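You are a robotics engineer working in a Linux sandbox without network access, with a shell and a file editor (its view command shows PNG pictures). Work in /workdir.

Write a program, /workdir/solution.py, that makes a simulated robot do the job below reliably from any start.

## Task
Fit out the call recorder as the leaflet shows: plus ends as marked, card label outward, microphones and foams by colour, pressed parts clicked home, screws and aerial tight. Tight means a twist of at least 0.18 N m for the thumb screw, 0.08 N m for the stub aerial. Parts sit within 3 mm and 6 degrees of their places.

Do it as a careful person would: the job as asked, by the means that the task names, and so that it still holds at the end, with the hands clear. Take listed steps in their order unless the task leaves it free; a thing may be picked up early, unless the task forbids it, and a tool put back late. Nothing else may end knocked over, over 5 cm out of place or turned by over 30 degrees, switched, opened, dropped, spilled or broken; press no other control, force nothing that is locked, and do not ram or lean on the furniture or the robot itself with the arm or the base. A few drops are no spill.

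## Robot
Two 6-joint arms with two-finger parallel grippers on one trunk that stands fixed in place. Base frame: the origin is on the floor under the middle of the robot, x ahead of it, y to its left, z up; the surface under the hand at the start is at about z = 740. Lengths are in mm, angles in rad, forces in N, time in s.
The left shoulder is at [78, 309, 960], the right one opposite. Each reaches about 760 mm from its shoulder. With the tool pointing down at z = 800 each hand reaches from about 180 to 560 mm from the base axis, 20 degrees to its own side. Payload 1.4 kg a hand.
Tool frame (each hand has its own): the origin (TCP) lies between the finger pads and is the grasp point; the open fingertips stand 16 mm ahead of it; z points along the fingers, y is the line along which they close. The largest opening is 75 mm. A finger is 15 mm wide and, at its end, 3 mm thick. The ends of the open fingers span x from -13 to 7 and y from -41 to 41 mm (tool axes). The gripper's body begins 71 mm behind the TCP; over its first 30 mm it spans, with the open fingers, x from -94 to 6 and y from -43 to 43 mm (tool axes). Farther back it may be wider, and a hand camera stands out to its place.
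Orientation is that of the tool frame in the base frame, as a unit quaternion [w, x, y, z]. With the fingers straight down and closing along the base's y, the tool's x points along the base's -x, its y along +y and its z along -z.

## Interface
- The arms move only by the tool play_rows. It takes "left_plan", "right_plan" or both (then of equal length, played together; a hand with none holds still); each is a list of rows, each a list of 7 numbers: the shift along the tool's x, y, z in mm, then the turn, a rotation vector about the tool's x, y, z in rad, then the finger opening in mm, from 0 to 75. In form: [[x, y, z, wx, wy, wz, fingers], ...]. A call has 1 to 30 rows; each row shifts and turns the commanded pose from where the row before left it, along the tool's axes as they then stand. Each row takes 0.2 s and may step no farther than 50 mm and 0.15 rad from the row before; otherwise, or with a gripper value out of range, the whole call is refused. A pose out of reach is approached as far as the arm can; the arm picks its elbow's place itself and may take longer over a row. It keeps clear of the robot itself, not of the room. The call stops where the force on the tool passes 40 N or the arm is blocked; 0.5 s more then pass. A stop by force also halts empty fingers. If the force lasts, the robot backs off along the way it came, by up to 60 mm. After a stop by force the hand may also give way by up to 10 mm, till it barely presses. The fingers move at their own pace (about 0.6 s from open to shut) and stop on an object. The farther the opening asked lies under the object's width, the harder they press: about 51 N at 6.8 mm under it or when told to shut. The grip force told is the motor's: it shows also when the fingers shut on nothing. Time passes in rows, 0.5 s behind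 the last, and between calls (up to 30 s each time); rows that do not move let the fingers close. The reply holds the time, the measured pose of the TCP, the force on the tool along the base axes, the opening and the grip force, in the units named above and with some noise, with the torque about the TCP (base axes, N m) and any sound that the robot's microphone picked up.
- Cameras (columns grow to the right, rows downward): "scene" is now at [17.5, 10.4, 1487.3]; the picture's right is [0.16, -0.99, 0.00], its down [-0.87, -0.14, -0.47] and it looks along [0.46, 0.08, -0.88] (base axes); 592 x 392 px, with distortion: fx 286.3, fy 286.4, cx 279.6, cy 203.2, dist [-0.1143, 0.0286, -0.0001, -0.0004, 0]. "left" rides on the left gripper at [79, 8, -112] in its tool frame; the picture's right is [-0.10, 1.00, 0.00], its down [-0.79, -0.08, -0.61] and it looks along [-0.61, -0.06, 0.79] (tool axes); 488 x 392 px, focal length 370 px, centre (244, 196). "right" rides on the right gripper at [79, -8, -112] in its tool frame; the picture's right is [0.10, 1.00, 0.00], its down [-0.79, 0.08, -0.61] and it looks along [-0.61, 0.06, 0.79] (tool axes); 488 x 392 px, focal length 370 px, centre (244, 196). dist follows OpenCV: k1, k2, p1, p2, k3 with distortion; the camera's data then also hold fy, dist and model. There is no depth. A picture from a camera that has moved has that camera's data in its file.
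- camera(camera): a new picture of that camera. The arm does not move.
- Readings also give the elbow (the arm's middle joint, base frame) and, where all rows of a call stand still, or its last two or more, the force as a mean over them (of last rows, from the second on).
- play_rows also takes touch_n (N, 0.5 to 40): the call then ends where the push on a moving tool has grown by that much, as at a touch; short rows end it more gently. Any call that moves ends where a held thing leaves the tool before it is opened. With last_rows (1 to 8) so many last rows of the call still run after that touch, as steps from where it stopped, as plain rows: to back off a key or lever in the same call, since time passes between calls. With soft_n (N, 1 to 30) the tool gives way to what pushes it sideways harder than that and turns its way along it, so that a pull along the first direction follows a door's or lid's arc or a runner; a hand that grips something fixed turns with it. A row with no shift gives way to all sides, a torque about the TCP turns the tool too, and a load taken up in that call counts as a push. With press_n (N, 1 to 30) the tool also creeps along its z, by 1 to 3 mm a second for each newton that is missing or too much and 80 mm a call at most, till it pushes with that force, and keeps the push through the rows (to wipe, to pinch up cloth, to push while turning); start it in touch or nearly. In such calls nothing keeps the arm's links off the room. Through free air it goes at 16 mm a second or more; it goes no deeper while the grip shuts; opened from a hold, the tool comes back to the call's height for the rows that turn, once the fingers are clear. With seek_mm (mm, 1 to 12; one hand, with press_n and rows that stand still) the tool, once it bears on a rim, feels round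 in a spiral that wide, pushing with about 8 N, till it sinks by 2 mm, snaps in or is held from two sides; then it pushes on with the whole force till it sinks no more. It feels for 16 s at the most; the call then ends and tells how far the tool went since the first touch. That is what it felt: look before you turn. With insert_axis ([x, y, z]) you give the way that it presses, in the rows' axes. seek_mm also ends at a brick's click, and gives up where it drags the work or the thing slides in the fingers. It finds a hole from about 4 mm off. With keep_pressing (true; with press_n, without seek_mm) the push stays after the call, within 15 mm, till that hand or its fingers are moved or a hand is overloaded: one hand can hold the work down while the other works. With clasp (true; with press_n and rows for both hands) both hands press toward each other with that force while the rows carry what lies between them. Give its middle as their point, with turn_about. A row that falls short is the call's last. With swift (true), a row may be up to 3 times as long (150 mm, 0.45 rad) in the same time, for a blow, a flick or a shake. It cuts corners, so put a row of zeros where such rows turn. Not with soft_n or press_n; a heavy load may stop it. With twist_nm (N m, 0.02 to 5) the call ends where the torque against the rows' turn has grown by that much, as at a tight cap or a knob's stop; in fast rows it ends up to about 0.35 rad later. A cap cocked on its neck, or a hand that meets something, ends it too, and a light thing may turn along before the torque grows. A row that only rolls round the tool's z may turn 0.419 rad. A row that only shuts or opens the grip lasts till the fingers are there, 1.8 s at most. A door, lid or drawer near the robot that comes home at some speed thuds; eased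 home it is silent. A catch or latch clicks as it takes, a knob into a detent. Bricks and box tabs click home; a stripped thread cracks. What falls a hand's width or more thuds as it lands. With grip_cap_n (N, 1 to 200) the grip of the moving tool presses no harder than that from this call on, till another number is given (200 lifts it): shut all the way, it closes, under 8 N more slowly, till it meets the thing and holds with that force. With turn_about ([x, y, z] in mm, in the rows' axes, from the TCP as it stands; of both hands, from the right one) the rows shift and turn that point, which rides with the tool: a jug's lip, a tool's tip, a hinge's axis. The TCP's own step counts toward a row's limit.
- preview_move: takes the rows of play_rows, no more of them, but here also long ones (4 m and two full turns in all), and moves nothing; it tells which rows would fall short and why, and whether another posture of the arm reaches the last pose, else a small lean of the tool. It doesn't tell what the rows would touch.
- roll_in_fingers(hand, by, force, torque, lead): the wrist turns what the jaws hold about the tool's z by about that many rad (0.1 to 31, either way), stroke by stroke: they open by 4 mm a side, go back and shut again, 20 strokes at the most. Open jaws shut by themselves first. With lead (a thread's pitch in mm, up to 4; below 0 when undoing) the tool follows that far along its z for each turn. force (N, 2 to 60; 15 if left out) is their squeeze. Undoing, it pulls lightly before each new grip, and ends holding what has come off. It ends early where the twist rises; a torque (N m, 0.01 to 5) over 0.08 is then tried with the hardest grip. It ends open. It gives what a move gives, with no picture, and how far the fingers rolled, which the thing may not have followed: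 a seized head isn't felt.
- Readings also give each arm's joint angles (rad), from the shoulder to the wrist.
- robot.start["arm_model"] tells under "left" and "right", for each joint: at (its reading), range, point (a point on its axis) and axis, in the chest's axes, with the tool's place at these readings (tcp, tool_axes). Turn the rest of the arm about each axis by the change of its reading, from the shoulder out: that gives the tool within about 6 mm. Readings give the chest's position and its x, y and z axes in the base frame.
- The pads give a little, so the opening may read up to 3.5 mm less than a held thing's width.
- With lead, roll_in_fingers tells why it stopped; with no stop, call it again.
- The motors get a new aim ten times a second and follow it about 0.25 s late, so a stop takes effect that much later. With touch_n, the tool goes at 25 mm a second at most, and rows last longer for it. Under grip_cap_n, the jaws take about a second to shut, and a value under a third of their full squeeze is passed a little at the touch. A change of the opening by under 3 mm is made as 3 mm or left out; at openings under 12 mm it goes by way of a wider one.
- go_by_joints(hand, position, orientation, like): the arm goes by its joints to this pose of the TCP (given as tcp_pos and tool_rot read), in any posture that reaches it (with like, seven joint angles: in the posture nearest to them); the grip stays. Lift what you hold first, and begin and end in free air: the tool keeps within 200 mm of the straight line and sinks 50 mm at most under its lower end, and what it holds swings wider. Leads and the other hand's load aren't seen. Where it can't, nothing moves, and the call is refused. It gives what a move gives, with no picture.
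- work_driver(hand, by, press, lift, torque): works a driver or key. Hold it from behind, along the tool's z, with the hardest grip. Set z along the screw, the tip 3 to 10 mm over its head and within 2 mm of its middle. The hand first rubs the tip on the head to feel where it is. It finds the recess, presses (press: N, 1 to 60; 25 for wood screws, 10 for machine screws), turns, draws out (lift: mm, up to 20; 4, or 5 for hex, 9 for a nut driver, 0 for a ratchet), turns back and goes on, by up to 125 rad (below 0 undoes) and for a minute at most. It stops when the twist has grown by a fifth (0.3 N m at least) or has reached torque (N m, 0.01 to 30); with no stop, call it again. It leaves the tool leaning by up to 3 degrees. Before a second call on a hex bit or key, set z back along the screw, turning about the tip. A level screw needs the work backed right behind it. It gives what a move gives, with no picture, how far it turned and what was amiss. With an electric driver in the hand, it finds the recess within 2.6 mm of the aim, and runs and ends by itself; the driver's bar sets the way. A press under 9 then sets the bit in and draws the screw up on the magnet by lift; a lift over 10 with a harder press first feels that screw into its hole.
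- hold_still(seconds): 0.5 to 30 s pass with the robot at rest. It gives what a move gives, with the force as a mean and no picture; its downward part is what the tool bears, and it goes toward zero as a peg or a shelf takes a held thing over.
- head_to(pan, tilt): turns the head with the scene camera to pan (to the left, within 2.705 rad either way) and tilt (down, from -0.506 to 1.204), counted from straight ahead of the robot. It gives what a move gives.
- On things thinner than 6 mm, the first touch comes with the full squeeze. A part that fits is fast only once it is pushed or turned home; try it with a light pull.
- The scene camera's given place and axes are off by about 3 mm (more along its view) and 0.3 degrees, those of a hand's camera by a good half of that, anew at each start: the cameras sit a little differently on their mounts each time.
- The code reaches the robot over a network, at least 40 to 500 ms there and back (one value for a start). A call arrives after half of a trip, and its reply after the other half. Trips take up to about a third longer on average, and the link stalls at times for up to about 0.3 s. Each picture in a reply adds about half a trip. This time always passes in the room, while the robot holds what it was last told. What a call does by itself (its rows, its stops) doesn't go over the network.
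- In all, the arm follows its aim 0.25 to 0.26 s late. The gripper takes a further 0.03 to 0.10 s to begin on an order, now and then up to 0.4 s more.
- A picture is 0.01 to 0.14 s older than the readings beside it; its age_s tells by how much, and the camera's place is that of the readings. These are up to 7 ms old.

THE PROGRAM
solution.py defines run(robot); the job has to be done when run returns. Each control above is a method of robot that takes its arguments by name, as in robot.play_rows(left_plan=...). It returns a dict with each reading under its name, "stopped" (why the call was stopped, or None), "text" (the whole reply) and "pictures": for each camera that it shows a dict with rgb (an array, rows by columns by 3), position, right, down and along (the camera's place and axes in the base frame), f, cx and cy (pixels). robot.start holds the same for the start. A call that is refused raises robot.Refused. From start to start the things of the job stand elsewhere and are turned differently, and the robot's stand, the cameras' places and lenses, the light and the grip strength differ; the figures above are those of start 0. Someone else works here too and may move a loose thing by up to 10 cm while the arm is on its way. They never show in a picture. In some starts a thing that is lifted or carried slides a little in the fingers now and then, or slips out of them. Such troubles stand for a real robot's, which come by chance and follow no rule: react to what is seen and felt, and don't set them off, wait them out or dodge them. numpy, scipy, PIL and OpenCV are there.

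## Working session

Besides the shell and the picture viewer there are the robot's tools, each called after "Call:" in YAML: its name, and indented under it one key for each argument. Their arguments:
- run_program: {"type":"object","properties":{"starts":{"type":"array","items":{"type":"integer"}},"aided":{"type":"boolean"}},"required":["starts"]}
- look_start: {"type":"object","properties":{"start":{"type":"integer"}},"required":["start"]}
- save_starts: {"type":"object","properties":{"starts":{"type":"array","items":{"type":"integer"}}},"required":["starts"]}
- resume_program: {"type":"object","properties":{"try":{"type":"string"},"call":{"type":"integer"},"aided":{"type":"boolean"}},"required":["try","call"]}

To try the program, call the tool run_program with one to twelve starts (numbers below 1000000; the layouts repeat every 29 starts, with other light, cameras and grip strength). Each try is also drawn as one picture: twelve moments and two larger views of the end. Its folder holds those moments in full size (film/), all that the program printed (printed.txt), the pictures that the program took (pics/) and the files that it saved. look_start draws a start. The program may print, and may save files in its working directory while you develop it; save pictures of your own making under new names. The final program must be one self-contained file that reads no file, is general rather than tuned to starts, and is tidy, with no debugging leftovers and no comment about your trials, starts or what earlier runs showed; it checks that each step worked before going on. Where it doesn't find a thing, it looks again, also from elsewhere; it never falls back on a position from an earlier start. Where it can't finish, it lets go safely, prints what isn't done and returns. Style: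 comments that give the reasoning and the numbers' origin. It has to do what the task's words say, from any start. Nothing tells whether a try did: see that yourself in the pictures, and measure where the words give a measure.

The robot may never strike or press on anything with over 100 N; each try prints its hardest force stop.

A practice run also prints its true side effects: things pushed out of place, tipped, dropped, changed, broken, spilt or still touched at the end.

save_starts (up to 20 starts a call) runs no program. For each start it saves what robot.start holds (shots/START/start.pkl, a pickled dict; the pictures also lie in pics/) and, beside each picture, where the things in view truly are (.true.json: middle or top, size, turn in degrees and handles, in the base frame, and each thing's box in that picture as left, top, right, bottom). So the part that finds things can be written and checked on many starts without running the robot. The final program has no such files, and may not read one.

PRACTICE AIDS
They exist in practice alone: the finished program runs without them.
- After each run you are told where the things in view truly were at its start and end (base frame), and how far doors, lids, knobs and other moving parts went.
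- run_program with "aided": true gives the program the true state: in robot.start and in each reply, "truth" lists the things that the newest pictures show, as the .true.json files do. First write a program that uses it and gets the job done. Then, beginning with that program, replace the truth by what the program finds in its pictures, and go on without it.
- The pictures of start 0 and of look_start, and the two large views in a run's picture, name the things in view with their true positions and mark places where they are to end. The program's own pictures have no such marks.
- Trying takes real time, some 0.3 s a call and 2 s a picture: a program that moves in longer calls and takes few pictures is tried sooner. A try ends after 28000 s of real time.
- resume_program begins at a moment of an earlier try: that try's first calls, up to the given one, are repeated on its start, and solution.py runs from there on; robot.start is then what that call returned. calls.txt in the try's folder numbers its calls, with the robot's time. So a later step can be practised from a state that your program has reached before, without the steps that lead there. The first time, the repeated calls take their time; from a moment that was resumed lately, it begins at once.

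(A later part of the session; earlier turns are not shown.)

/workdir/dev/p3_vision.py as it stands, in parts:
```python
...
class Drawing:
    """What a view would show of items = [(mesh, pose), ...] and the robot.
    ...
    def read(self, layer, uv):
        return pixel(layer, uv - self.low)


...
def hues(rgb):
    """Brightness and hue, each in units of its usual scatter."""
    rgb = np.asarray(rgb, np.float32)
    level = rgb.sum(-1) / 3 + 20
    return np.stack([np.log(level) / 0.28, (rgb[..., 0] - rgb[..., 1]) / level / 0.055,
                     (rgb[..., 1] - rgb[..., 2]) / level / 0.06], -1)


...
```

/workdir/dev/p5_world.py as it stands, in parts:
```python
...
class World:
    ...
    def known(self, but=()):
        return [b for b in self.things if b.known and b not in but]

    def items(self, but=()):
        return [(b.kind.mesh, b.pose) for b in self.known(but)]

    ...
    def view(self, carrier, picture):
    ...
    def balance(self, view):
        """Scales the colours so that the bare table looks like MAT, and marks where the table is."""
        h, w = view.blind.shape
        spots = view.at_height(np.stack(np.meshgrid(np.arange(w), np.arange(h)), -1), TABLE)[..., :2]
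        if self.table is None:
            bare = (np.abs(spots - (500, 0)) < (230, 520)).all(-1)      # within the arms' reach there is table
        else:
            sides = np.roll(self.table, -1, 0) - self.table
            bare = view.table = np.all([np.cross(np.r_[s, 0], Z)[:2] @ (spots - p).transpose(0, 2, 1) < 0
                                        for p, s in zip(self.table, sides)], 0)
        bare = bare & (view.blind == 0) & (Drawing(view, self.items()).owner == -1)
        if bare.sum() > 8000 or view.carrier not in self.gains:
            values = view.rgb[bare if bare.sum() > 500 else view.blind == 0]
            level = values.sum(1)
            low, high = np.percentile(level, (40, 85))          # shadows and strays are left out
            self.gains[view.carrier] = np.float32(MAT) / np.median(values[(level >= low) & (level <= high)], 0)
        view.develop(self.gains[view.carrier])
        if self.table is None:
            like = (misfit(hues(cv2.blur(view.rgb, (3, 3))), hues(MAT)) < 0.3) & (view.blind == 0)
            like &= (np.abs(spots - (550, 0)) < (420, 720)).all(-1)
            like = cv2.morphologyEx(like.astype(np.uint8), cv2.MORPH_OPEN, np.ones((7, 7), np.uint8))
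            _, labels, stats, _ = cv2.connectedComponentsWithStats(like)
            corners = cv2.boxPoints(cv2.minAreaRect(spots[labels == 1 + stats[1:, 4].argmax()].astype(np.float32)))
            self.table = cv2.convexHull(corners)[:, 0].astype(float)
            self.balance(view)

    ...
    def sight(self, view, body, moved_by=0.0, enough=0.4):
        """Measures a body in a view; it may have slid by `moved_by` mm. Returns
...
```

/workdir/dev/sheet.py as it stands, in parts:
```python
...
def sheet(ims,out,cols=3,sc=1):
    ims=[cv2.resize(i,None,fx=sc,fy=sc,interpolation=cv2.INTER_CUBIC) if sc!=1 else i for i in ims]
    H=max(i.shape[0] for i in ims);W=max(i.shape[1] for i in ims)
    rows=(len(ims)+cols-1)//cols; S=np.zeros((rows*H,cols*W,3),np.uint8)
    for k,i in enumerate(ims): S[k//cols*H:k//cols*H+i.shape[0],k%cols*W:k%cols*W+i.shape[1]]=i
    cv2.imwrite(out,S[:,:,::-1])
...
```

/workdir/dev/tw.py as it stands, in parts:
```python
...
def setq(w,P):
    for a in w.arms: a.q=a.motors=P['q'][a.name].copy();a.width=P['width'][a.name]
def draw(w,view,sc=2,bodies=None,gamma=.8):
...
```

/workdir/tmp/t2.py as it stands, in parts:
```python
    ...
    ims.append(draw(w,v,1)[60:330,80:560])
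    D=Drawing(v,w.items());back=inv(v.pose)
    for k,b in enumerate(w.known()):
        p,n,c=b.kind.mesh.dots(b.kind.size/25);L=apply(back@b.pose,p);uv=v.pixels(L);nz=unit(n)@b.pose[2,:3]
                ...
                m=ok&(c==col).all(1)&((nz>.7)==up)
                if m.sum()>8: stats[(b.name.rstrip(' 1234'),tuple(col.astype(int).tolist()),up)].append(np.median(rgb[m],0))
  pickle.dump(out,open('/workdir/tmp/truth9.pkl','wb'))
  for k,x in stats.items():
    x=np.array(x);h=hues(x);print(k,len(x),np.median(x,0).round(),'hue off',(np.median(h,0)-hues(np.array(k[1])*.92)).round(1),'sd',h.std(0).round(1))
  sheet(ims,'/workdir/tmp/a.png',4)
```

View /workdir/tmp/a.png

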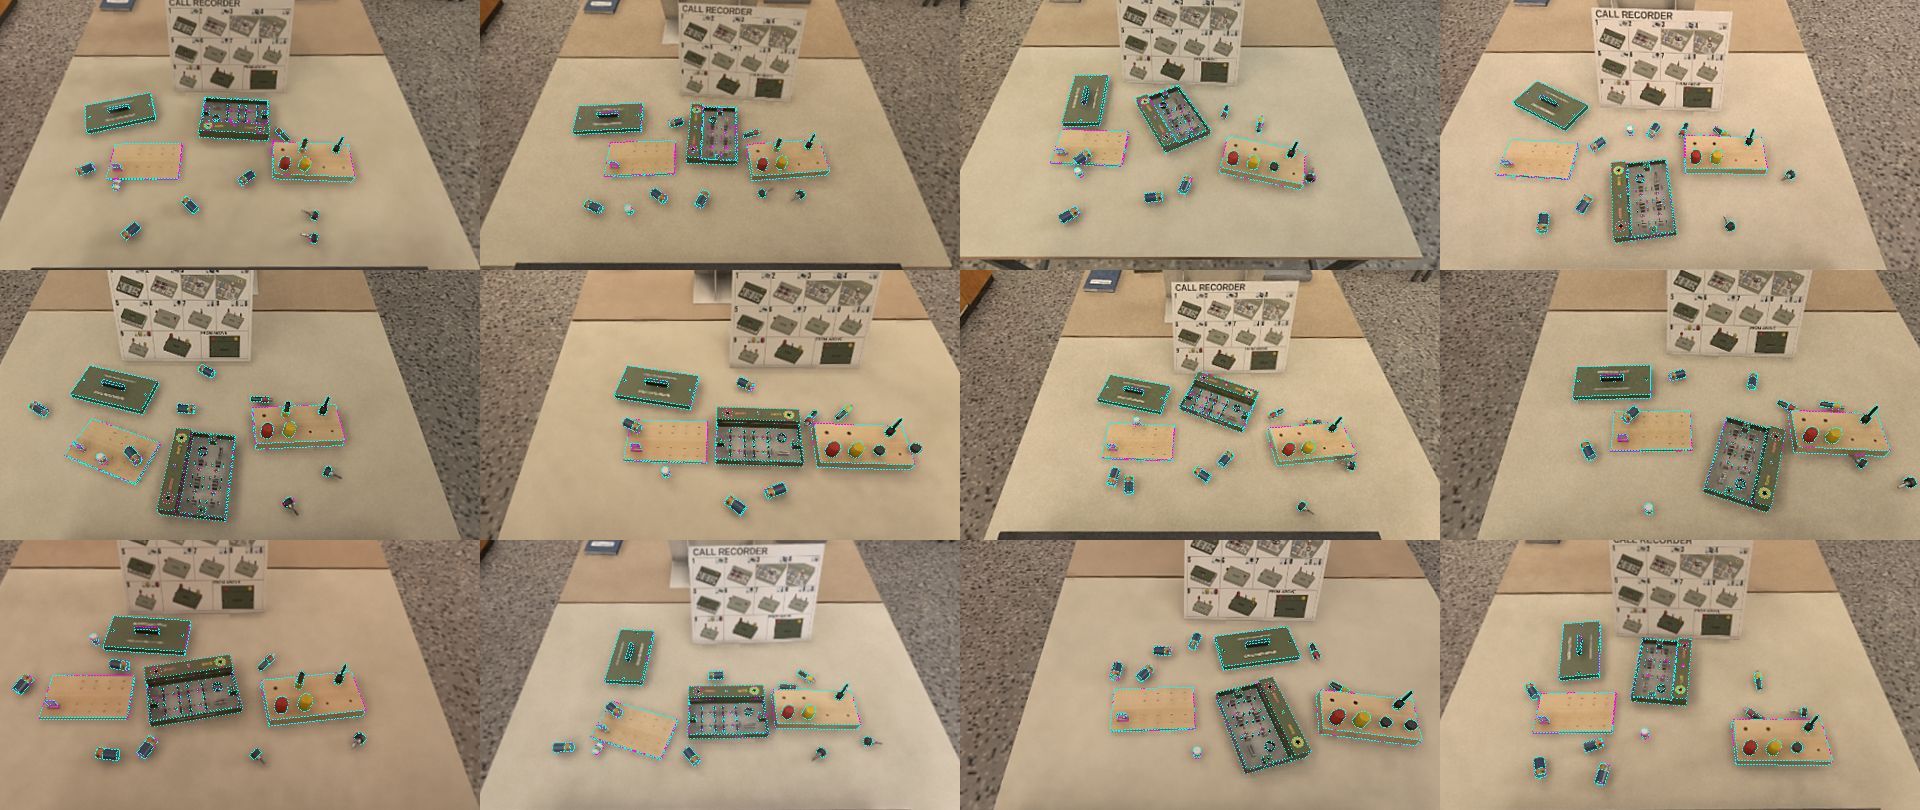

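```bash
cd /workdir && sed -i 's/values = view.rgb\[bare/values = view.raw[bare/' dev/p5_world.py && python - <<'E'
s=open('/workdir/tmp/t2.py').read()
s=s.replace("""    D=Drawing(v,w.items());back=inv(v.pose)
    for k,b""","""    views=[v]
    for Q in S[1:]:
        setq(w,Q);a=w.arms[Q['cam']=='right'];u=w.view(a,Q);views.append(u)
        r=[round(w.sight(u,b),2) for b in w.known() if b.kind.big]+[round(w.sight(u,b),2) for b in w.known() if not b.kind.big];print('  ',Q['cam'],Q['tag'],r);ims2.append(draw(w,u,1))
    for v in views:
     D=Drawing(v,w.items());back=inv(v.pose)
     for k,b""").replace("ims=[]","ims=[];ims2=[]").replace("(b.name.rstrip(' 1234'),tuple(col.astype(int).tolist()),up)","(tuple(col.astype(int).tolist()),b.name.rstrip(' 1234'),up,'scene' if v is views[0] else 'hand')")
s=s.replace("for k,x in stats.items():","for k,x in sorted(stats.items()):").replace("""h=hues(x);print(k,len(x),np.median(x,0).round(),'hue off',(np.median(h,0)-hues(np.array(k[1])*.92)).round(1),'sd',h.std(0).round(1))""","""ab=np.linalg.lstsq(np.array([k[0],MAT]).T,x.T,rcond=None)[0];print(k,len(x),np.median(x,0).round(),'ab',np.median(ab,1),ab.std(1),'res',np.median(x-ab.T@np.array([k[0],MAT]),0).round()) if len(x)>5 else 0""")
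s+="  sheet(ims2[:12],'/workdir/tmp/b.png',4)\n"
open('/workdir/tmp/t2.py','w').write(s)
E
time python tmp/t2.py
```

```text
29 ['leaflet'] [1.17 1.24 1.31] [0.85 0.12 1.31 1.5  2.07 3.3 ]
   left side [0.0, 0.62, 0.0, 0.46, 0.0, 0.0, 0.0, 0.0, 0.0, 0.63, 0.0, 0.0, 0.0, 0.0, 0.0, 0.69, 0.0]
   left mid [0.69, 0.0, 0.55, 0.0, 0.76, 0.76, 0.63, 0.0, 0.0, 0.0, 0.0, 0.59, 0.79, 0.0, 0.0, 0.0, 0.0]
   right side [0.0, 0.0, 0.46, 0.0, 0.0, 0.44, 0.0, 0.54, 0.0, 0.0, 0.0, 0.0, 0.81, 0.0, 0.0, 0.0, 0.0]
   right mid [0.65, 0.7, 0.0, 0.58, 0.0, 0.0, 0.0, 0.0, 0.66, 0.7, 0.0, 0.58, 0.0, 0.0, 0.0, 0.53, 0.45]
32 ['leaflet'] [1.2  1.28 1.39] [-0.13  2.12  0.   -3.31  1.98 -2.85]
   left side [0.0, 0.77, 0.0, 0.57, 0.0, 0.0, 0.0, 0.0, 0.0, 0.68, 0.0, 0.0, 0.0, 0.0, 0.0, 0.81, 0.0]
   left mid [0.72, 0.0, 0.7, 0.46, 0.81, 0.84, 0.71, 0.0, 0.66, 0.0, 0.0, 0.57, 0.0, 0.85, 0.0, 0.0, 0.0]
   right side [0.0, 0.0, 0.56, 0.0, 0.0, 0.0, 0.0, 0.72, 0.0, 0.0, 0.0, 0.0, 0.79, 0.0, 0.0, 0.0, 0.0]
   right mid [0.71, 0.76, 0.46, 0.74, 0.0, 0.0, 0.74, 0.0, 0.62, 0.0, 0.62, 0.65, 0.0, 0.0, 0.0, 0.53, 0.0]
34 ['leaflet'] [1.08 1.1  1.13] [-0.44 -3.13  1.55  4.07 -0.99 -2.47]
   left side [0.0, 0.71, 0.0, 0.58, 0.0, 0.0, 0.0, 0.0, 0.59, 0.0, 0.57, 0.0, 0.0, 0.0, 0.0, 0.63, 0.57]
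   left mid [0.68, 0.0, 0.61, 0.0, 0.83, 0.76, 0.75, 0.75, 0.0, 0.0, 0.0, 0.68, 0.0, 0.71, 0.89, 0.0, 0.0]
   right side [0.0, 0.0, 0.45, 0.0, 0.0, 0.0, 0.0, 0.0, 0.0, 0.0, 0.0, 0.0, 0.85, 0.79, 0.73, 0.0, 0.0]
   right mid [0.68, 0.74, 0.62, 0.66, 0.82, 0.0, 0.0, 0.0, 0.0, 0.65, 0.0, 0.6, 0.0, 0.0, 0.0, 0.0, 0.72]
36 ['leaflet'] [1.   1.08 1.1 ] [ 1.57 -1.17 -2.48  2.32  2.03  1.48]
   left side [0.0, 0.6, 0.0, 0.57, 0.0, 0.0, 0.0, 0.0, 0.46, 0.0, 0.0, 0.57, 0.0, 0.0, 0.0, 0.45, 0.0]
   left mid [0.7, 0.0, 0.65, 0.0, 0.77, 0.78, 0.63, 0.77, 0.0, 0.0, 0.55, 0.0, 0.0, 0.0, 0.73, 0.0, 0.65]
   right side [0.0, 0.0, 0.44, 0.0, 0.0, 0.0, 0.0, 0.0, 0.0, 0.0, 0.0, 0.0, 0.78, 0.0, 0.84, 0.0, 0.0]
   right mid [0.62, 0.66, 0.59, 0.75, 0.81, 0.64, 0.72, 0.0, 0.78, 0.0, 0.58, 0.0, 0.0, 0.0, 0.0, 0.0, 0.68]
38 ['leaflet'] [1.22 1.28 1.35] [ 2.99 -0.   -0.88 -0.75  0.22 -2.12]
   left side [0.0, 0.67, 0.0, 0.42, 0.0, 0.0, 0.0, 0.0, 0.0, 0.76, 0.0, 0.69, 0.0, 0.0, 0.0, 0.64, 0.59]
   left mid [0.82, 0.0, 0.66, 0.0, 0.0, 0.79, 0.71, 0.0, 0.7, 0.0, 0.73, 0.0, 0.0, 0.0, 0.0, 0.0, 0.0]
   right side [0.0, 0.0, 0.0, 0.0, 0.0, 0.0, 0.0, 0.0, 0.0, 0.0, 0.0, 0.0, 0.84, 0.0, 0.0, 0.0, 0.0]
   right mid [0.66, 0.69, 0.54, 0.55, 0.79, 0.62, 0.72, 0.0, 0.58, 0.49, 0.65, 0.0, 0.0, 0.0, 0.0, 0.0, 0.0]
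41 ['leaflet'] [1.08 1.16 1.24] [ 0.21 -1.08 -2.63  1.9  -1.31  1.43]
   left side [0.0, 0.76, 0.0, 0.42, 0.0, 0.0, 0.0, 0.0, 0.73, 0.0, 0.0, 0.0, 0.0, 0.0, 0.0, 0.0, 0.0]
   left mid [0.76, 0.68, 0.74, 0.53, 0.86, 0.0, 0.0, 0.0, 0.0, 0.71, 0.0, 0.0, 0.0, 0.0, 0.0, 0.0, 0.0]
   right side [0.67, 0.0, 0.0, 0.0, 0.74, 0.65, 0.69, 0.0, 0.0, 0.0, 0.0, 0.0, 0.79, 0.79, 0.83, 0.0, 0.0]
   right mid [0.69, 0.72, 0.0, 0.68, 0.0, 0.0, 0.0, 0.0, 0.0, 0.55, 0.0, 0.0, 0.0, 0.0, 0.0, 0.57, 0.65]
43 ['leaflet'] [1.02 1.08 1.14] [-0.88  1.35  0.57 -3.14  1.95  0.4 ]
   left side [0.0, 0.77, 0.0, 0.0, 0.0, 0.0, 0.0, 0.0, 0.0, 0.0, 0.0, 0.0, 0.0, 0.0, 0.0, 0.73, 0.0]
   left mid [0.71, 0.64, 0.6, 0.0, 0.82, 0.0, 0.0, 0.0, 0.76, 0.0, 0.63, 0.0, 0.84, 0.0, 0.0, 0.0, 0.0]
   right side [0.0, 0.0, 0.0, 0.0, 0.8, 0.67, 0.75, 0.47, 0.0, 0.0, 0.0, 0.0, 0.83, 0.0, 0.0, 0.0, 0.0]
   right mid [0.71, 0.74, 0.0, 0.67, 0.0, 0.0, 0.0, 0.0, 0.0, 0.0, 0.0, 0.0, 0.0, 0.0, 0.0, 0.57, 0.63]
46 ['leaflet'] [1.15 1.21 1.28] [ 2.01  1.54 -4.4  -0.24  1.85  1.03]
   left side [0.0, 0.82, 0.0, 0.0, 0.0, 0.0, 0.0, 0.0, 0.0, 0.0, 0.0, 0.0, 0.0, 0.0, 0.0, 0.0, 0.0]
   left mid [0.64, 0.69, 0.67, 0.66, 0.79, 0.76, 0.92, 0.0, 0.65, 0.7, 0.74, 0.0, 0.0, 0.0, 0.0, 0.0, 0.0]
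   right side [0.72, 0.0, 0.49, 0.0, 0.85, 0.81, 0.81, 0.76, 0.0, 0.0, 0.0, 0.0, 0.84, 0.78, 0.0, 0.0, 0.0]
   right mid [0.0, 0.73, 0.0, 0.65, 0.0, 0.0, 0.0, 0.0, 0.76, 0.0, 0.53, 0.65, 0.0, 0.0, 0.0, 0.65, 0.0]
49 ['leaflet'] [1.22 1.36 1.44] [ 0.05  0.74  1.86 -3.17  2.86  0.75]
   left side [0.0, 0.64, 0.0, 0.46, 0.0, 0.0, 0.0, 0.0, 0.55, 0.0, 0.66, 0.58, 0.0, 0.0, 0.0, 0.54, 0.66]
   left mid [0.68, 0.65, 0.65, 0.0, 0.74, 0.78, 0.54, 0.0, 0.0, 0.0, 0.0, 0.0, 0.0, 0.67, 0.0, 0.0, 0.0]
   right side [0.0, 0.0, 0.56, 0.0, 0.0, 0.0, 0.0, 0.0, 0.0, 0.0, 0.0, 0.0, 0.83, 0.0, 0.85, 0.0, 0.0]
   right mid [0.69, 0.71, 0.0, 0.61, 0.85, 0.0, 0.7, 0.0, 0.0, 0.49, 0.65, 0.0, 0.0, 0.0, 0.0, 0.63, 0.0]
52 ['leaflet'] [1.05 1.07 1.04] [ 0.85 -1.42 -0.11  1.7   1.66  1.55]
   left side [0.0, 0.84, 0.0, 0.0, 0.0, 0.0, 0.0, 0.0, 0.59, 0.0, 0.63, 0.0, 0.0, 0.0, 0.0, 0.6, 0.48]
   left mid [0.76, 0.0, 0.66, 0.0, 0.69, 0.77, 0.0, 0.0, 0.0, 0.0, 0.0, 0.63, 0.6, 0.0, 0.0, 0.0, 0.0]
   right side [0.0, 0.0, 0.45, 0.0, 0.84, 0.56, 0.75, 0.72, 0.0, 0.0, 0.0, 0.0, 0.84, 0.9, 0.0, 0.0, 0.0]
   right mid [0.76, 0.79, 0.0, 0.71, 0.0, 0.0, 0.0, 0.0, 0.59, 0.83, 0.0, 0.7, 0.0, 0.0, 0.0, 0.0, 0.0]
54 ['leaflet'] [1.15 1.22 1.24] [-1.37 -1.66  1.7   0.65  0.22 -1.64]
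   left side [0.0, 0.0, 0.0, 0.0, 0.0, 0.0, 0.0, 0.0, 0.61, 0.0, 0.0, 0.0, 0.0, 0.0, 0.0, 0.0, 0.0]
   left mid [0.64, 0.74, 0.5, 0.57, 0.86, 0.0, 0.0, 0.0, 0.0, 0.76, 0.7, 0.0, 0.0, 0.0, 0.0, 0.0, 0.88]
   right side [0.72, 0.87, 0.43, 0.0, 0.89, 0.7, 0.8, 0.79, 0.0, 0.0, 0.0, 0.0, 0.88, 0.85, 0.0, 0.0, 0.0]
   right mid [0.76, 0.64, 0.0, 0.66, 0.0, 0.0, 0.0, 0.0, 0.71, 0.67, 0.73, 0.5, 0.0, 0.0, 0.0, 0.65, 0.0]
56 ['leaflet'] [1.07 1.14 1.19] [ 1.34  3.54 -0.17 -5.    3.15  5.57]
   left side [0.0, 0.78, 0.0, 0.42, 0.0, 0.0, 0.0, 0.0, 0.0, 0.78, 0.0, 0.68, 0.0, 0.0, 0.0, 0.65, 0.0]
   left mid [0.69, 0.0, 0.6, 0.0, 0.0, 0.0, 0.55, 0.0, 0.0, 0.0, 0.0, 0.0, 0.0, 0.0, 0.84, 0.0, 0.0]
   right side [0.0, 0.0, 0.0, 0.0, 0.0, 0.0, 0.58, 0.54, 0.0, 0.0, 0.0, 0.0, 0.78, 0.72, 0.78, 0.0, 0.0]
   right mid [0.61, 0.72, 0.0, 0.67, 0.0, 0.0, 0.0, 0.0, 0.0, 0.0, 0.0, 0.45, 0.0, 0.0, 0.0, 0.45, 0.54]
((12, 13, 10), 'case', 1, 'hand') 9 [55. 37. 18.] ab [-6.7   0.72] [4.99 0.36] res [  4.   7. -14.]
((12, 13, 10), 'case', 1, 'scene') 12 [82. 49. 18.] ab [-13.04   1.31] [4.12 0.34] res [  6.  10. -20.]
((45, 43, 41), 'aerial', 0, 'hand') 17 [29. 23. 17.] ab [-0.54  0.29] [0.45 0.1 ] res [ 1. -2.  0.]
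((45, 43, 41), 'aerial', 0, 'scene') 12 [34. 25. 13.] ab [-1.61  0.57] [0.29 0.08] res [ 2. -2.  1.]
((45, 43, 41), 'aerial', 1, 'hand') 12 [40. 33. 26.] ab [-0.4   0.31] [0.49 0.13] res [ 1. -1.  0.]
((45, 43, 41), 'aerial', 1, 'scene') 12 [88. 77. 55.] ab [-1.55  0.86] [0.53 0.1 ] res [ 2. -2.  0.]
((45, 43, 41), 'case', 0, 'hand') 21 [23. 22. 17.] ab [-0.16  0.16] [0.32 0.08] res [ 0. -0.  0.]
((45, 43, 41), 'case', 0, 'scene') 12 [51. 46. 37.] ab [-0.12  0.35] [0.56 0.1 ] res [-0.  0. -0.]
((45, 43, 41), 'case', 1, 'hand') 12 [38. 35. 31.] ab [0.26 0.14] [0.33 0.09] res [-0.  0. -0.]
((45, 43, 41), 'case', 1, 'scene') 12 [58. 56. 47.] ab [0.45 0.21] [0.39 0.08] res [-1.  1. -0.]
((45, 43, 41), 'lid', 0, 'hand') 21 [25. 24. 20.] ab [-0.06  0.14] [0.68 0.3 ] res [-1.  1. -0.]
((45, 43, 41), 'lid', 0, 'scene') 9 [25. 25. 15.] ab [-0.46  0.26] [0.36 0.09] res [-1.  1. -0.]
((45, 43, 41), 'lid', 1, 'scene') 12 [60. 58. 53.] ab [0.91 0.1 ] [0.31 0.06] res [-1.  1. -0.]
((45, 43, 41), 'red microphone', 0, 'hand') 20 [48. 43. 34.] ab [-0.39  0.33] [0.49 0.11] res [ 0. -0.  0.]
((45, 43, 41), 'red microphone', 0, 'scene') 12 [58. 50. 40.] ab [-0.65  0.52] [0.58 0.12] res [ 1. -2.  0.]
((45, 43, 41), 'red microphone', 1, 'hand') 19 [62. 58. 49.] ab [0.6  0.16] [0.63 0.16] res [ 1. -1.  0.]
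((45, 43, 41), 'red microphone', 1, 'scene') 12 [70. 60. 51.] ab [-0.05  0.46] [0.75 0.16] res [ 1. -2.  0.]
((45, 43, 41), 'screw', 0, 'hand') 21 [39. 36. 28.] ab [-0.32  0.3 ] [0.39 0.11] res [ 0. -0.  0.]
((45, 43, 41), 'screw', 0, 'scene') 24 [44. 39. 32.] ab [-0.3   0.33] [0.73 0.19] res [ 1. -1.  0.]
((45, 43, 41), 'screw', 1, 'hand') 19 [55. 54. 51.] ab [1.13 0.02] [0.82 0.16] res [-0.  0. -0.]
((45, 43, 41), 'screw', 1, 'scene') 24 [48. 46. 41.] ab [0.57 0.12] [0.37 0.1 ] res [ 0. -0.  0.]
((45, 43, 41), 'yellow microphone', 0, 'hand') 12 [49. 44. 31.] ab [-0.49  0.38] [1.   0.28] res [ 0. -0.  0.]
((45, 43, 41), 'yellow microphone', 0, 'scene') 11 [54. 45. 30.] ab [-1.22  0.68] [1.19 0.28] res [ 2. -3.  1.]
((45, 43, 41), 'yellow microphone', 1, 'hand') 9 [59. 55. 47.] ab [0.33 0.18] [0.72 0.17] res [-0.  0. -0.]
((45, 43, 41), 'yellow microphone', 1, 'scene') 12 [65. 59. 43.] ab [-0.54  0.5 ] [1.29 0.36] res [ 0. -0.  0.]
((47, 62, 95), 'card', 0, 'hand') 17 [101.  90.  74.] ab [-0.16  0.59] [0.26 0.16] res [ 2. -3.  1.]
((47, 62, 95), 'card', 0, 'scene') 12 [116.  98.  78.] ab [-0.13  0.64] [0.08 0.07] res [ 3. -5.  1.]
((47, 62, 95), 'card', 1, 'hand') 15 [82. 80. 96.] ab [0.6  0.31] [0.16 0.13] res [ 2. -2.  1.]
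((47, 62, 95), 'card', 1, 'scene') 12 [121. 105.  90.] ab [-0.08  0.66] [0.12 0.09] res [ 3. -4.  1.]
((47, 62, 95), 'cell', 0, 'hand') 61 [41. 47. 57.] ab [0.38 0.13] [0.3  0.19] res [-0.  0. -0.]
((47, 62, 95), 'cell', 0, 'scene') 48 [55. 57. 59.] ab [0.3  0.22] [0.14 0.11] res [-0.  0. -0.]
((47, 62, 95), 'cell', 1, 'hand') 59 [55. 60. 76.] ab [0.6  0.15] [0.35 0.2 ] res [-0.  0. -0.]
((47, 62, 95), 'cell', 1, 'scene') 48 [55. 59. 71.] ab [0.48 0.18] [0.08 0.06] res [-0.  0. -0.]
((72, 84, 48), 'case', 0, 'hand') 27 [42. 43. 26.] ab [0.4  0.06] [0.06 0.05] res [ 1. -0. -1.]
((72, 84, 48), 'case', 0, 'scene') 12 [44. 44. 25.] ab [0.38 0.06] [0.06 0.03] res [ 3. -1. -3.]
((72, 84, 48), 'case', 1, 'hand') 27 [83. 87. 58.] ab [0.53 0.23] [0.16 0.13] res [ 0. -0. -0.]
((72, 84, 48), 'case', 1, 'scene') 12 [81. 82. 55.] ab [0.52 0.23] [0.03 0.02] res [ 2. -1. -2.]
((72, 84, 48), 'lid', 0, 'hand') 29 [52. 54. 33.] ab [0.45 0.1 ] [0.06 0.04] res [ 2. -1. -2.]
((72, 84, 48), 'lid', 0, 'scene') 12 [54. 54. 32.] ab [0.45 0.1 ] [0.04 0.04] res [ 4. -1. -4.]
((72, 84, 48), 'lid', 1, 'hand') 26 [84. 88. 61.] ab [0.51 0.26] [0.1  0.09] res [-1.  0.  1.]
((72, 84, 48), 'lid', 1, 'scene') 12 [85. 88. 61.] ab [0.53 0.26] [0.08 0.06] res [-1.  0.  1.]
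((140, 132, 120), 'case', 0, 'hand') 12 [82. 81. 70.] ab [0.45 0.1 ] [0.14 0.09] res [-1.  2. -0.]
((140, 132, 120), 'case', 1, 'hand') 28 [106. 101.  88.] ab [0.66 0.08] [0.31 0.19] res [-1.  1. -0.]
((140, 132, 120), 'case', 1, 'scene') 12 [106. 102.  91.] ab [0.69 0.04] [0.09 0.07] res [-1.  1. -0.]
((150, 110, 35), 'aerial', 0, 'hand') 17 [98. 69. 31.] ab [0.53 0.08] [0.15 0.1 ] res [ 3. -4.  1.]
((150, 110, 35), 'aerial', 0, 'scene') 12 [107.  85.  53.] ab [0.36 0.29] [0.05 0.13] res [ 2. -3.  1.]
((150, 142, 130), 'case', 0, 'hand') 21 [76. 73. 65.] ab [0.44 0.08] [0.12 0.09] res [-1.  1. -0.]
((150, 142, 130), 'case', 0, 'scene') 12 [74. 72. 61.] ab [0.32 0.13] [0.15 0.09] res [-1.  1. -0.]
((150, 142, 130), 'case', 1, 'hand') 9 [91. 91. 88.] ab [ 0.71 -0.04] [0.48 0.25] res [-1.  1. -0.]
((150, 142, 130), 'case', 1, 'scene') 11 [102.  93.  83.] ab [0.6  0.03] [0.14 0.08] res [-1.  1. -0.]
((150, 142, 130), 'cell', 0, 'hand') 29 [105.  97.  79.] ab [-0.    0.58] [0.46 0.43] res [-0.  0. -0.]
((150, 142, 130), 'cell', 0, 'scene') 25 [99. 86. 74.] ab [0.09 0.53] [0.56 0.47] res [ 1. -1.  0.]
((150, 142, 130), 'red microphone', 0, 'hand') 15 [102.  91.  74.] ab [-0.18  0.71] [0.38 0.18] res [ 1. -1.  0.]
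((150, 142, 130), 'red microphone', 0, 'scene') 11 [121. 109.  91.] ab [0.08 0.6 ] [0.55 0.33] res [ 2. -2.  1.]
((150, 142, 130), 'red microphone', 1, 'hand') 14 [98. 76. 75.] ab [0.09 0.38] [0.6  0.43] res [ 3. -4.  1.]
((150, 142, 130), 'red microphone', 1, 'scene') 12 [134. 114. 101.] ab [0.21 0.61] [0.67 0.49] res [ 2. -3.  1.]
((150, 142, 130), 'screw', 0, 'hand') 14 [86. 79. 65.] ab [-0.04  0.55] [0.29 0.22] res [ 0. -0.  0.]
((150, 142, 130), 'screw', 0, 'scene') 20 [100.  89.  75.] ab [0.11 0.48] [0.39 0.33] res [ 0. -0.  0.]
((150, 142, 130), 'screw', 1, 'hand') 11 [101.  92.  78.] ab [0.38 0.3 ] [0.22 0.19] res [ 0. -0.  0.]
((150, 142, 130), 'screw', 1, 'scene') 18 [120. 114. 102.] ab [0.41 0.35] [0.39 0.28] res [-0.  1. -0.]
((150, 142, 130), 'yellow microphone', 0, 'hand') 6 [124. 115.  83.] ab [-0.55  1.25] [0.48 0.4 ] res [-0.  0. -0.]
((150, 142, 130), 'yellow microphone', 1, 'hand') 6 [115. 102.  83.] ab [-0.32  0.89] [0.35 0.34] res [ 2. -2.  1.]
((150, 142, 130), 'yellow microphone', 1, 'scene') 8 [143. 125.  83.] ab [-1.2   1.73] [0.57 0.47] res [ 1. -1.  0.]
((165, 45, 35), 'case', 1, 'hand') 21 [149.  68.  54.] ab [0.62 0.23] [0.22 0.17] res [ 0. -1.  1.]
((165, 45, 35), 'case', 1, 'scene') 12 [126.  67.  51.] ab [0.46 0.27] [0.06 0.03] res [-0.  1. -1.]
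((165, 45, 35), 'red foam', 0, 'hand') 20 [100.  24.  17.] ab [ 0.63 -0.04] [0.15 0.05] res [-0.  1. -1.]
((165, 45, 35), 'red foam', 0, 'scene') 12 [101.  24.  15.] ab [ 0.65 -0.04] [0.03 0.01] res [-0.  2. -2.]
((165, 45, 35), 'red foam', 1, 'hand') 15 [134.  38.  30.] ab [0.78 0.01] [0.05 0.02] res [ 0. -0.  0.]
((165, 45, 35), 'red foam', 1, 'scene') 12 [139.  40.  31.] ab [0.81 0.02] [0.03 0.01] res [-0.  0. -0.]
((165, 45, 35), 'red microphone', 0, 'hand') 17 [96. 40. 31.] ab [0.43 0.1 ] [0.12 0.09] res [-0.  0. -1.]
((165, 45, 35), 'red microphone', 0, 'scene') 12 [101.  47.  37.] ab [0.44 0.15] [0.09 0.07] res [-0.  0. -0.]
((165, 45, 35), 'red microphone', 1, 'hand') 17 [145.  53.  44.] ab [0.77 0.11] [0.11 0.06] res [ 0. -1.  1.]
((165, 45, 35), 'red microphone', 1, 'scene') 12 [136.  57.  49.] ab [0.62 0.19] [0.04 0.05] res [ 0. -1.  2.]
((190, 150, 30), 'case', 1, 'hand') 12 [205. 167.  56.] ab [0.81 0.23] [0.17 0.24] res [-1.  1. -0.]
((190, 150, 30), 'case', 1, 'scene') 12 [182. 158.  73.] ab [0.57 0.41] [0.06 0.06] res [-3.  4. -1.]
((190, 150, 30), 'yellow foam', 0, 'hand') 18 [123.  92.  13.] ab [ 0.68 -0.06] [0.16 0.06] res [ 2. -3.  1.]
((190, 150, 30), 'yellow foam', 0, 'scene') 12 [122.  91.  13.] ab [ 0.68 -0.05] [0.04 0.02] res [ 2. -2.  1.]
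((190, 150, 30), 'yellow foam', 1, 'hand') 15 [168. 131.  27.] ab [ 0.88 -0.  ] [0.08 0.07] res [-0.  0. -0.]
((190, 150, 30), 'yellow foam', 1, 'scene') 12 [179. 143.  35.] ab [0.88 0.06] [0.02 0.02] res [ 0. -0.  0.]
((190, 150, 30), 'yellow microphone', 0, 'hand') 11 [121.  89.  22.] ab [0.57 0.03] [0.13 0.11] res [ 3. -4.  1.]
((190, 150, 30), 'yellow microphone', 0, 'scene') 12 [133. 104.  37.] ab [0.52 0.15] [0.06 0.12] res [ 2. -2.  1.]
((190, 150, 30), 'yellow microphone', 1, 'hand') 12 [181. 145.  45.] ab [0.7  0.13] [0.25 0.29] res [ 1. -1.  0.]
((190, 150, 30), 'yellow microphone', 1, 'scene') 12 [171. 142.  54.] ab [0.63 0.27] [0.12 0.06] res [ 1. -1.  0.]
((195, 105, 40), 'cell', 0, 'hand') 54 [125.  80.  35.] ab [0.51 0.12] [0.21 0.15] res [-1.  2. -2.]
((195, 105, 40), 'cell', 0, 'scene') 48 [119.  83.  48.] ab [0.36 0.25] [0.06 0.1 ] res [-0.  0. -0.]
((195, 105, 40), 'cell', 1, 'hand') 56 [165. 102.  50.] ab [0.67 0.17] [0.21 0.15] res [-0.  1. -0.]
((195, 105, 40), 'cell', 1, 'scene') 48 [148. 102.  58.] ab [0.5  0.29] [0.05 0.06] res [-1.  1. -1.]
((195, 105, 40), 'drier', 0, 'hand') 13 [142.  79.  39.] ab [0.62 0.12] [0.26 0.36] res [ 1. -2.  1.]
((195, 105, 40), 'drier', 0, 'scene') 11 [115.  77.  51.] ab [0.34 0.26] [0.1 0.1] res [ 1. -2.  1.]
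((200, 160, 105), 'block', 0, 'hand') 15 [120.  95.  62.] ab [ 0.6  -0.03] [0.11 0.06] res [ 0. -0.  0.]
((200, 160, 105), 'block', 0, 'scene') 12 [117.  93.  60.] ab [ 0.58 -0.01] [0.06 0.03] res [ 0. -0.  0.]
((200, 160, 105), 'block', 1, 'hand') 30 [181. 150. 107.] ab [0.66 0.26] [0.17 0.24] res [ 0. -0.  0.]
((200, 160, 105), 'block', 1, 'scene') 12 [184. 154. 107.] ab [0.68 0.27] [0.03 0.03] res [-0.  0. -0.]
((200, 160, 105), 'board', 0, 'hand') 16 [105.  85.  58.] ab [0.5  0.01] [0.07 0.12] res [-1.  1. -1.]
((200, 160, 105), 'board', 0, 'scene') 11 [124.  99.  65.] ab [0.57 0.03] [0.05 0.07] res [-0.  1. -0.]
((200, 160, 105), 'board', 1, 'hand') 28 [187. 156. 109.] ab [0.7  0.27] [0.05 0.08] res [-0.  0. -0.]
((200, 160, 105), 'board', 1, 'scene') 12 [190. 158. 110.] ab [0.7  0.28] [0.03 0.05] res [-0.  0. -0.]
((200, 187, 172), 'card', 0, 'hand') 6 [139. 129. 120.] ab [0.63 0.11] [0.18 0.19] res [ 0. -0.  0.]
((200, 187, 172), 'card', 0, 'scene') 10 [116. 109. 101.] ab [0.44 0.23] [0.22 0.21] res [ 1. -1.  0.]
((200, 187, 172), 'drier', 0, 'hand') 15 [154. 151. 135.] ab [0.62 0.23] [0.64 0.57] res [-0.  0. -0.]
((200, 187, 172), 'drier', 0, 'scene') 12 [148. 132. 108.] ab [-0.1   0.84] [0.46 0.5 ] res [ 3. -3.  0.]
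((200, 187, 172), 'drier', 1, 'hand') 13 [217. 208. 194.] ab [ 1.38 -0.32] [0.17 0.17] res [-3.  3. -0.]
((200, 187, 172), 'drier', 1, 'scene') 12 [211. 203. 187.] ab [ 1.33 -0.28] [0.34 0.33] res [-3.  3. -0.]
real	0m36.490s
user	0m36.445s
sys	0m0.486s
```

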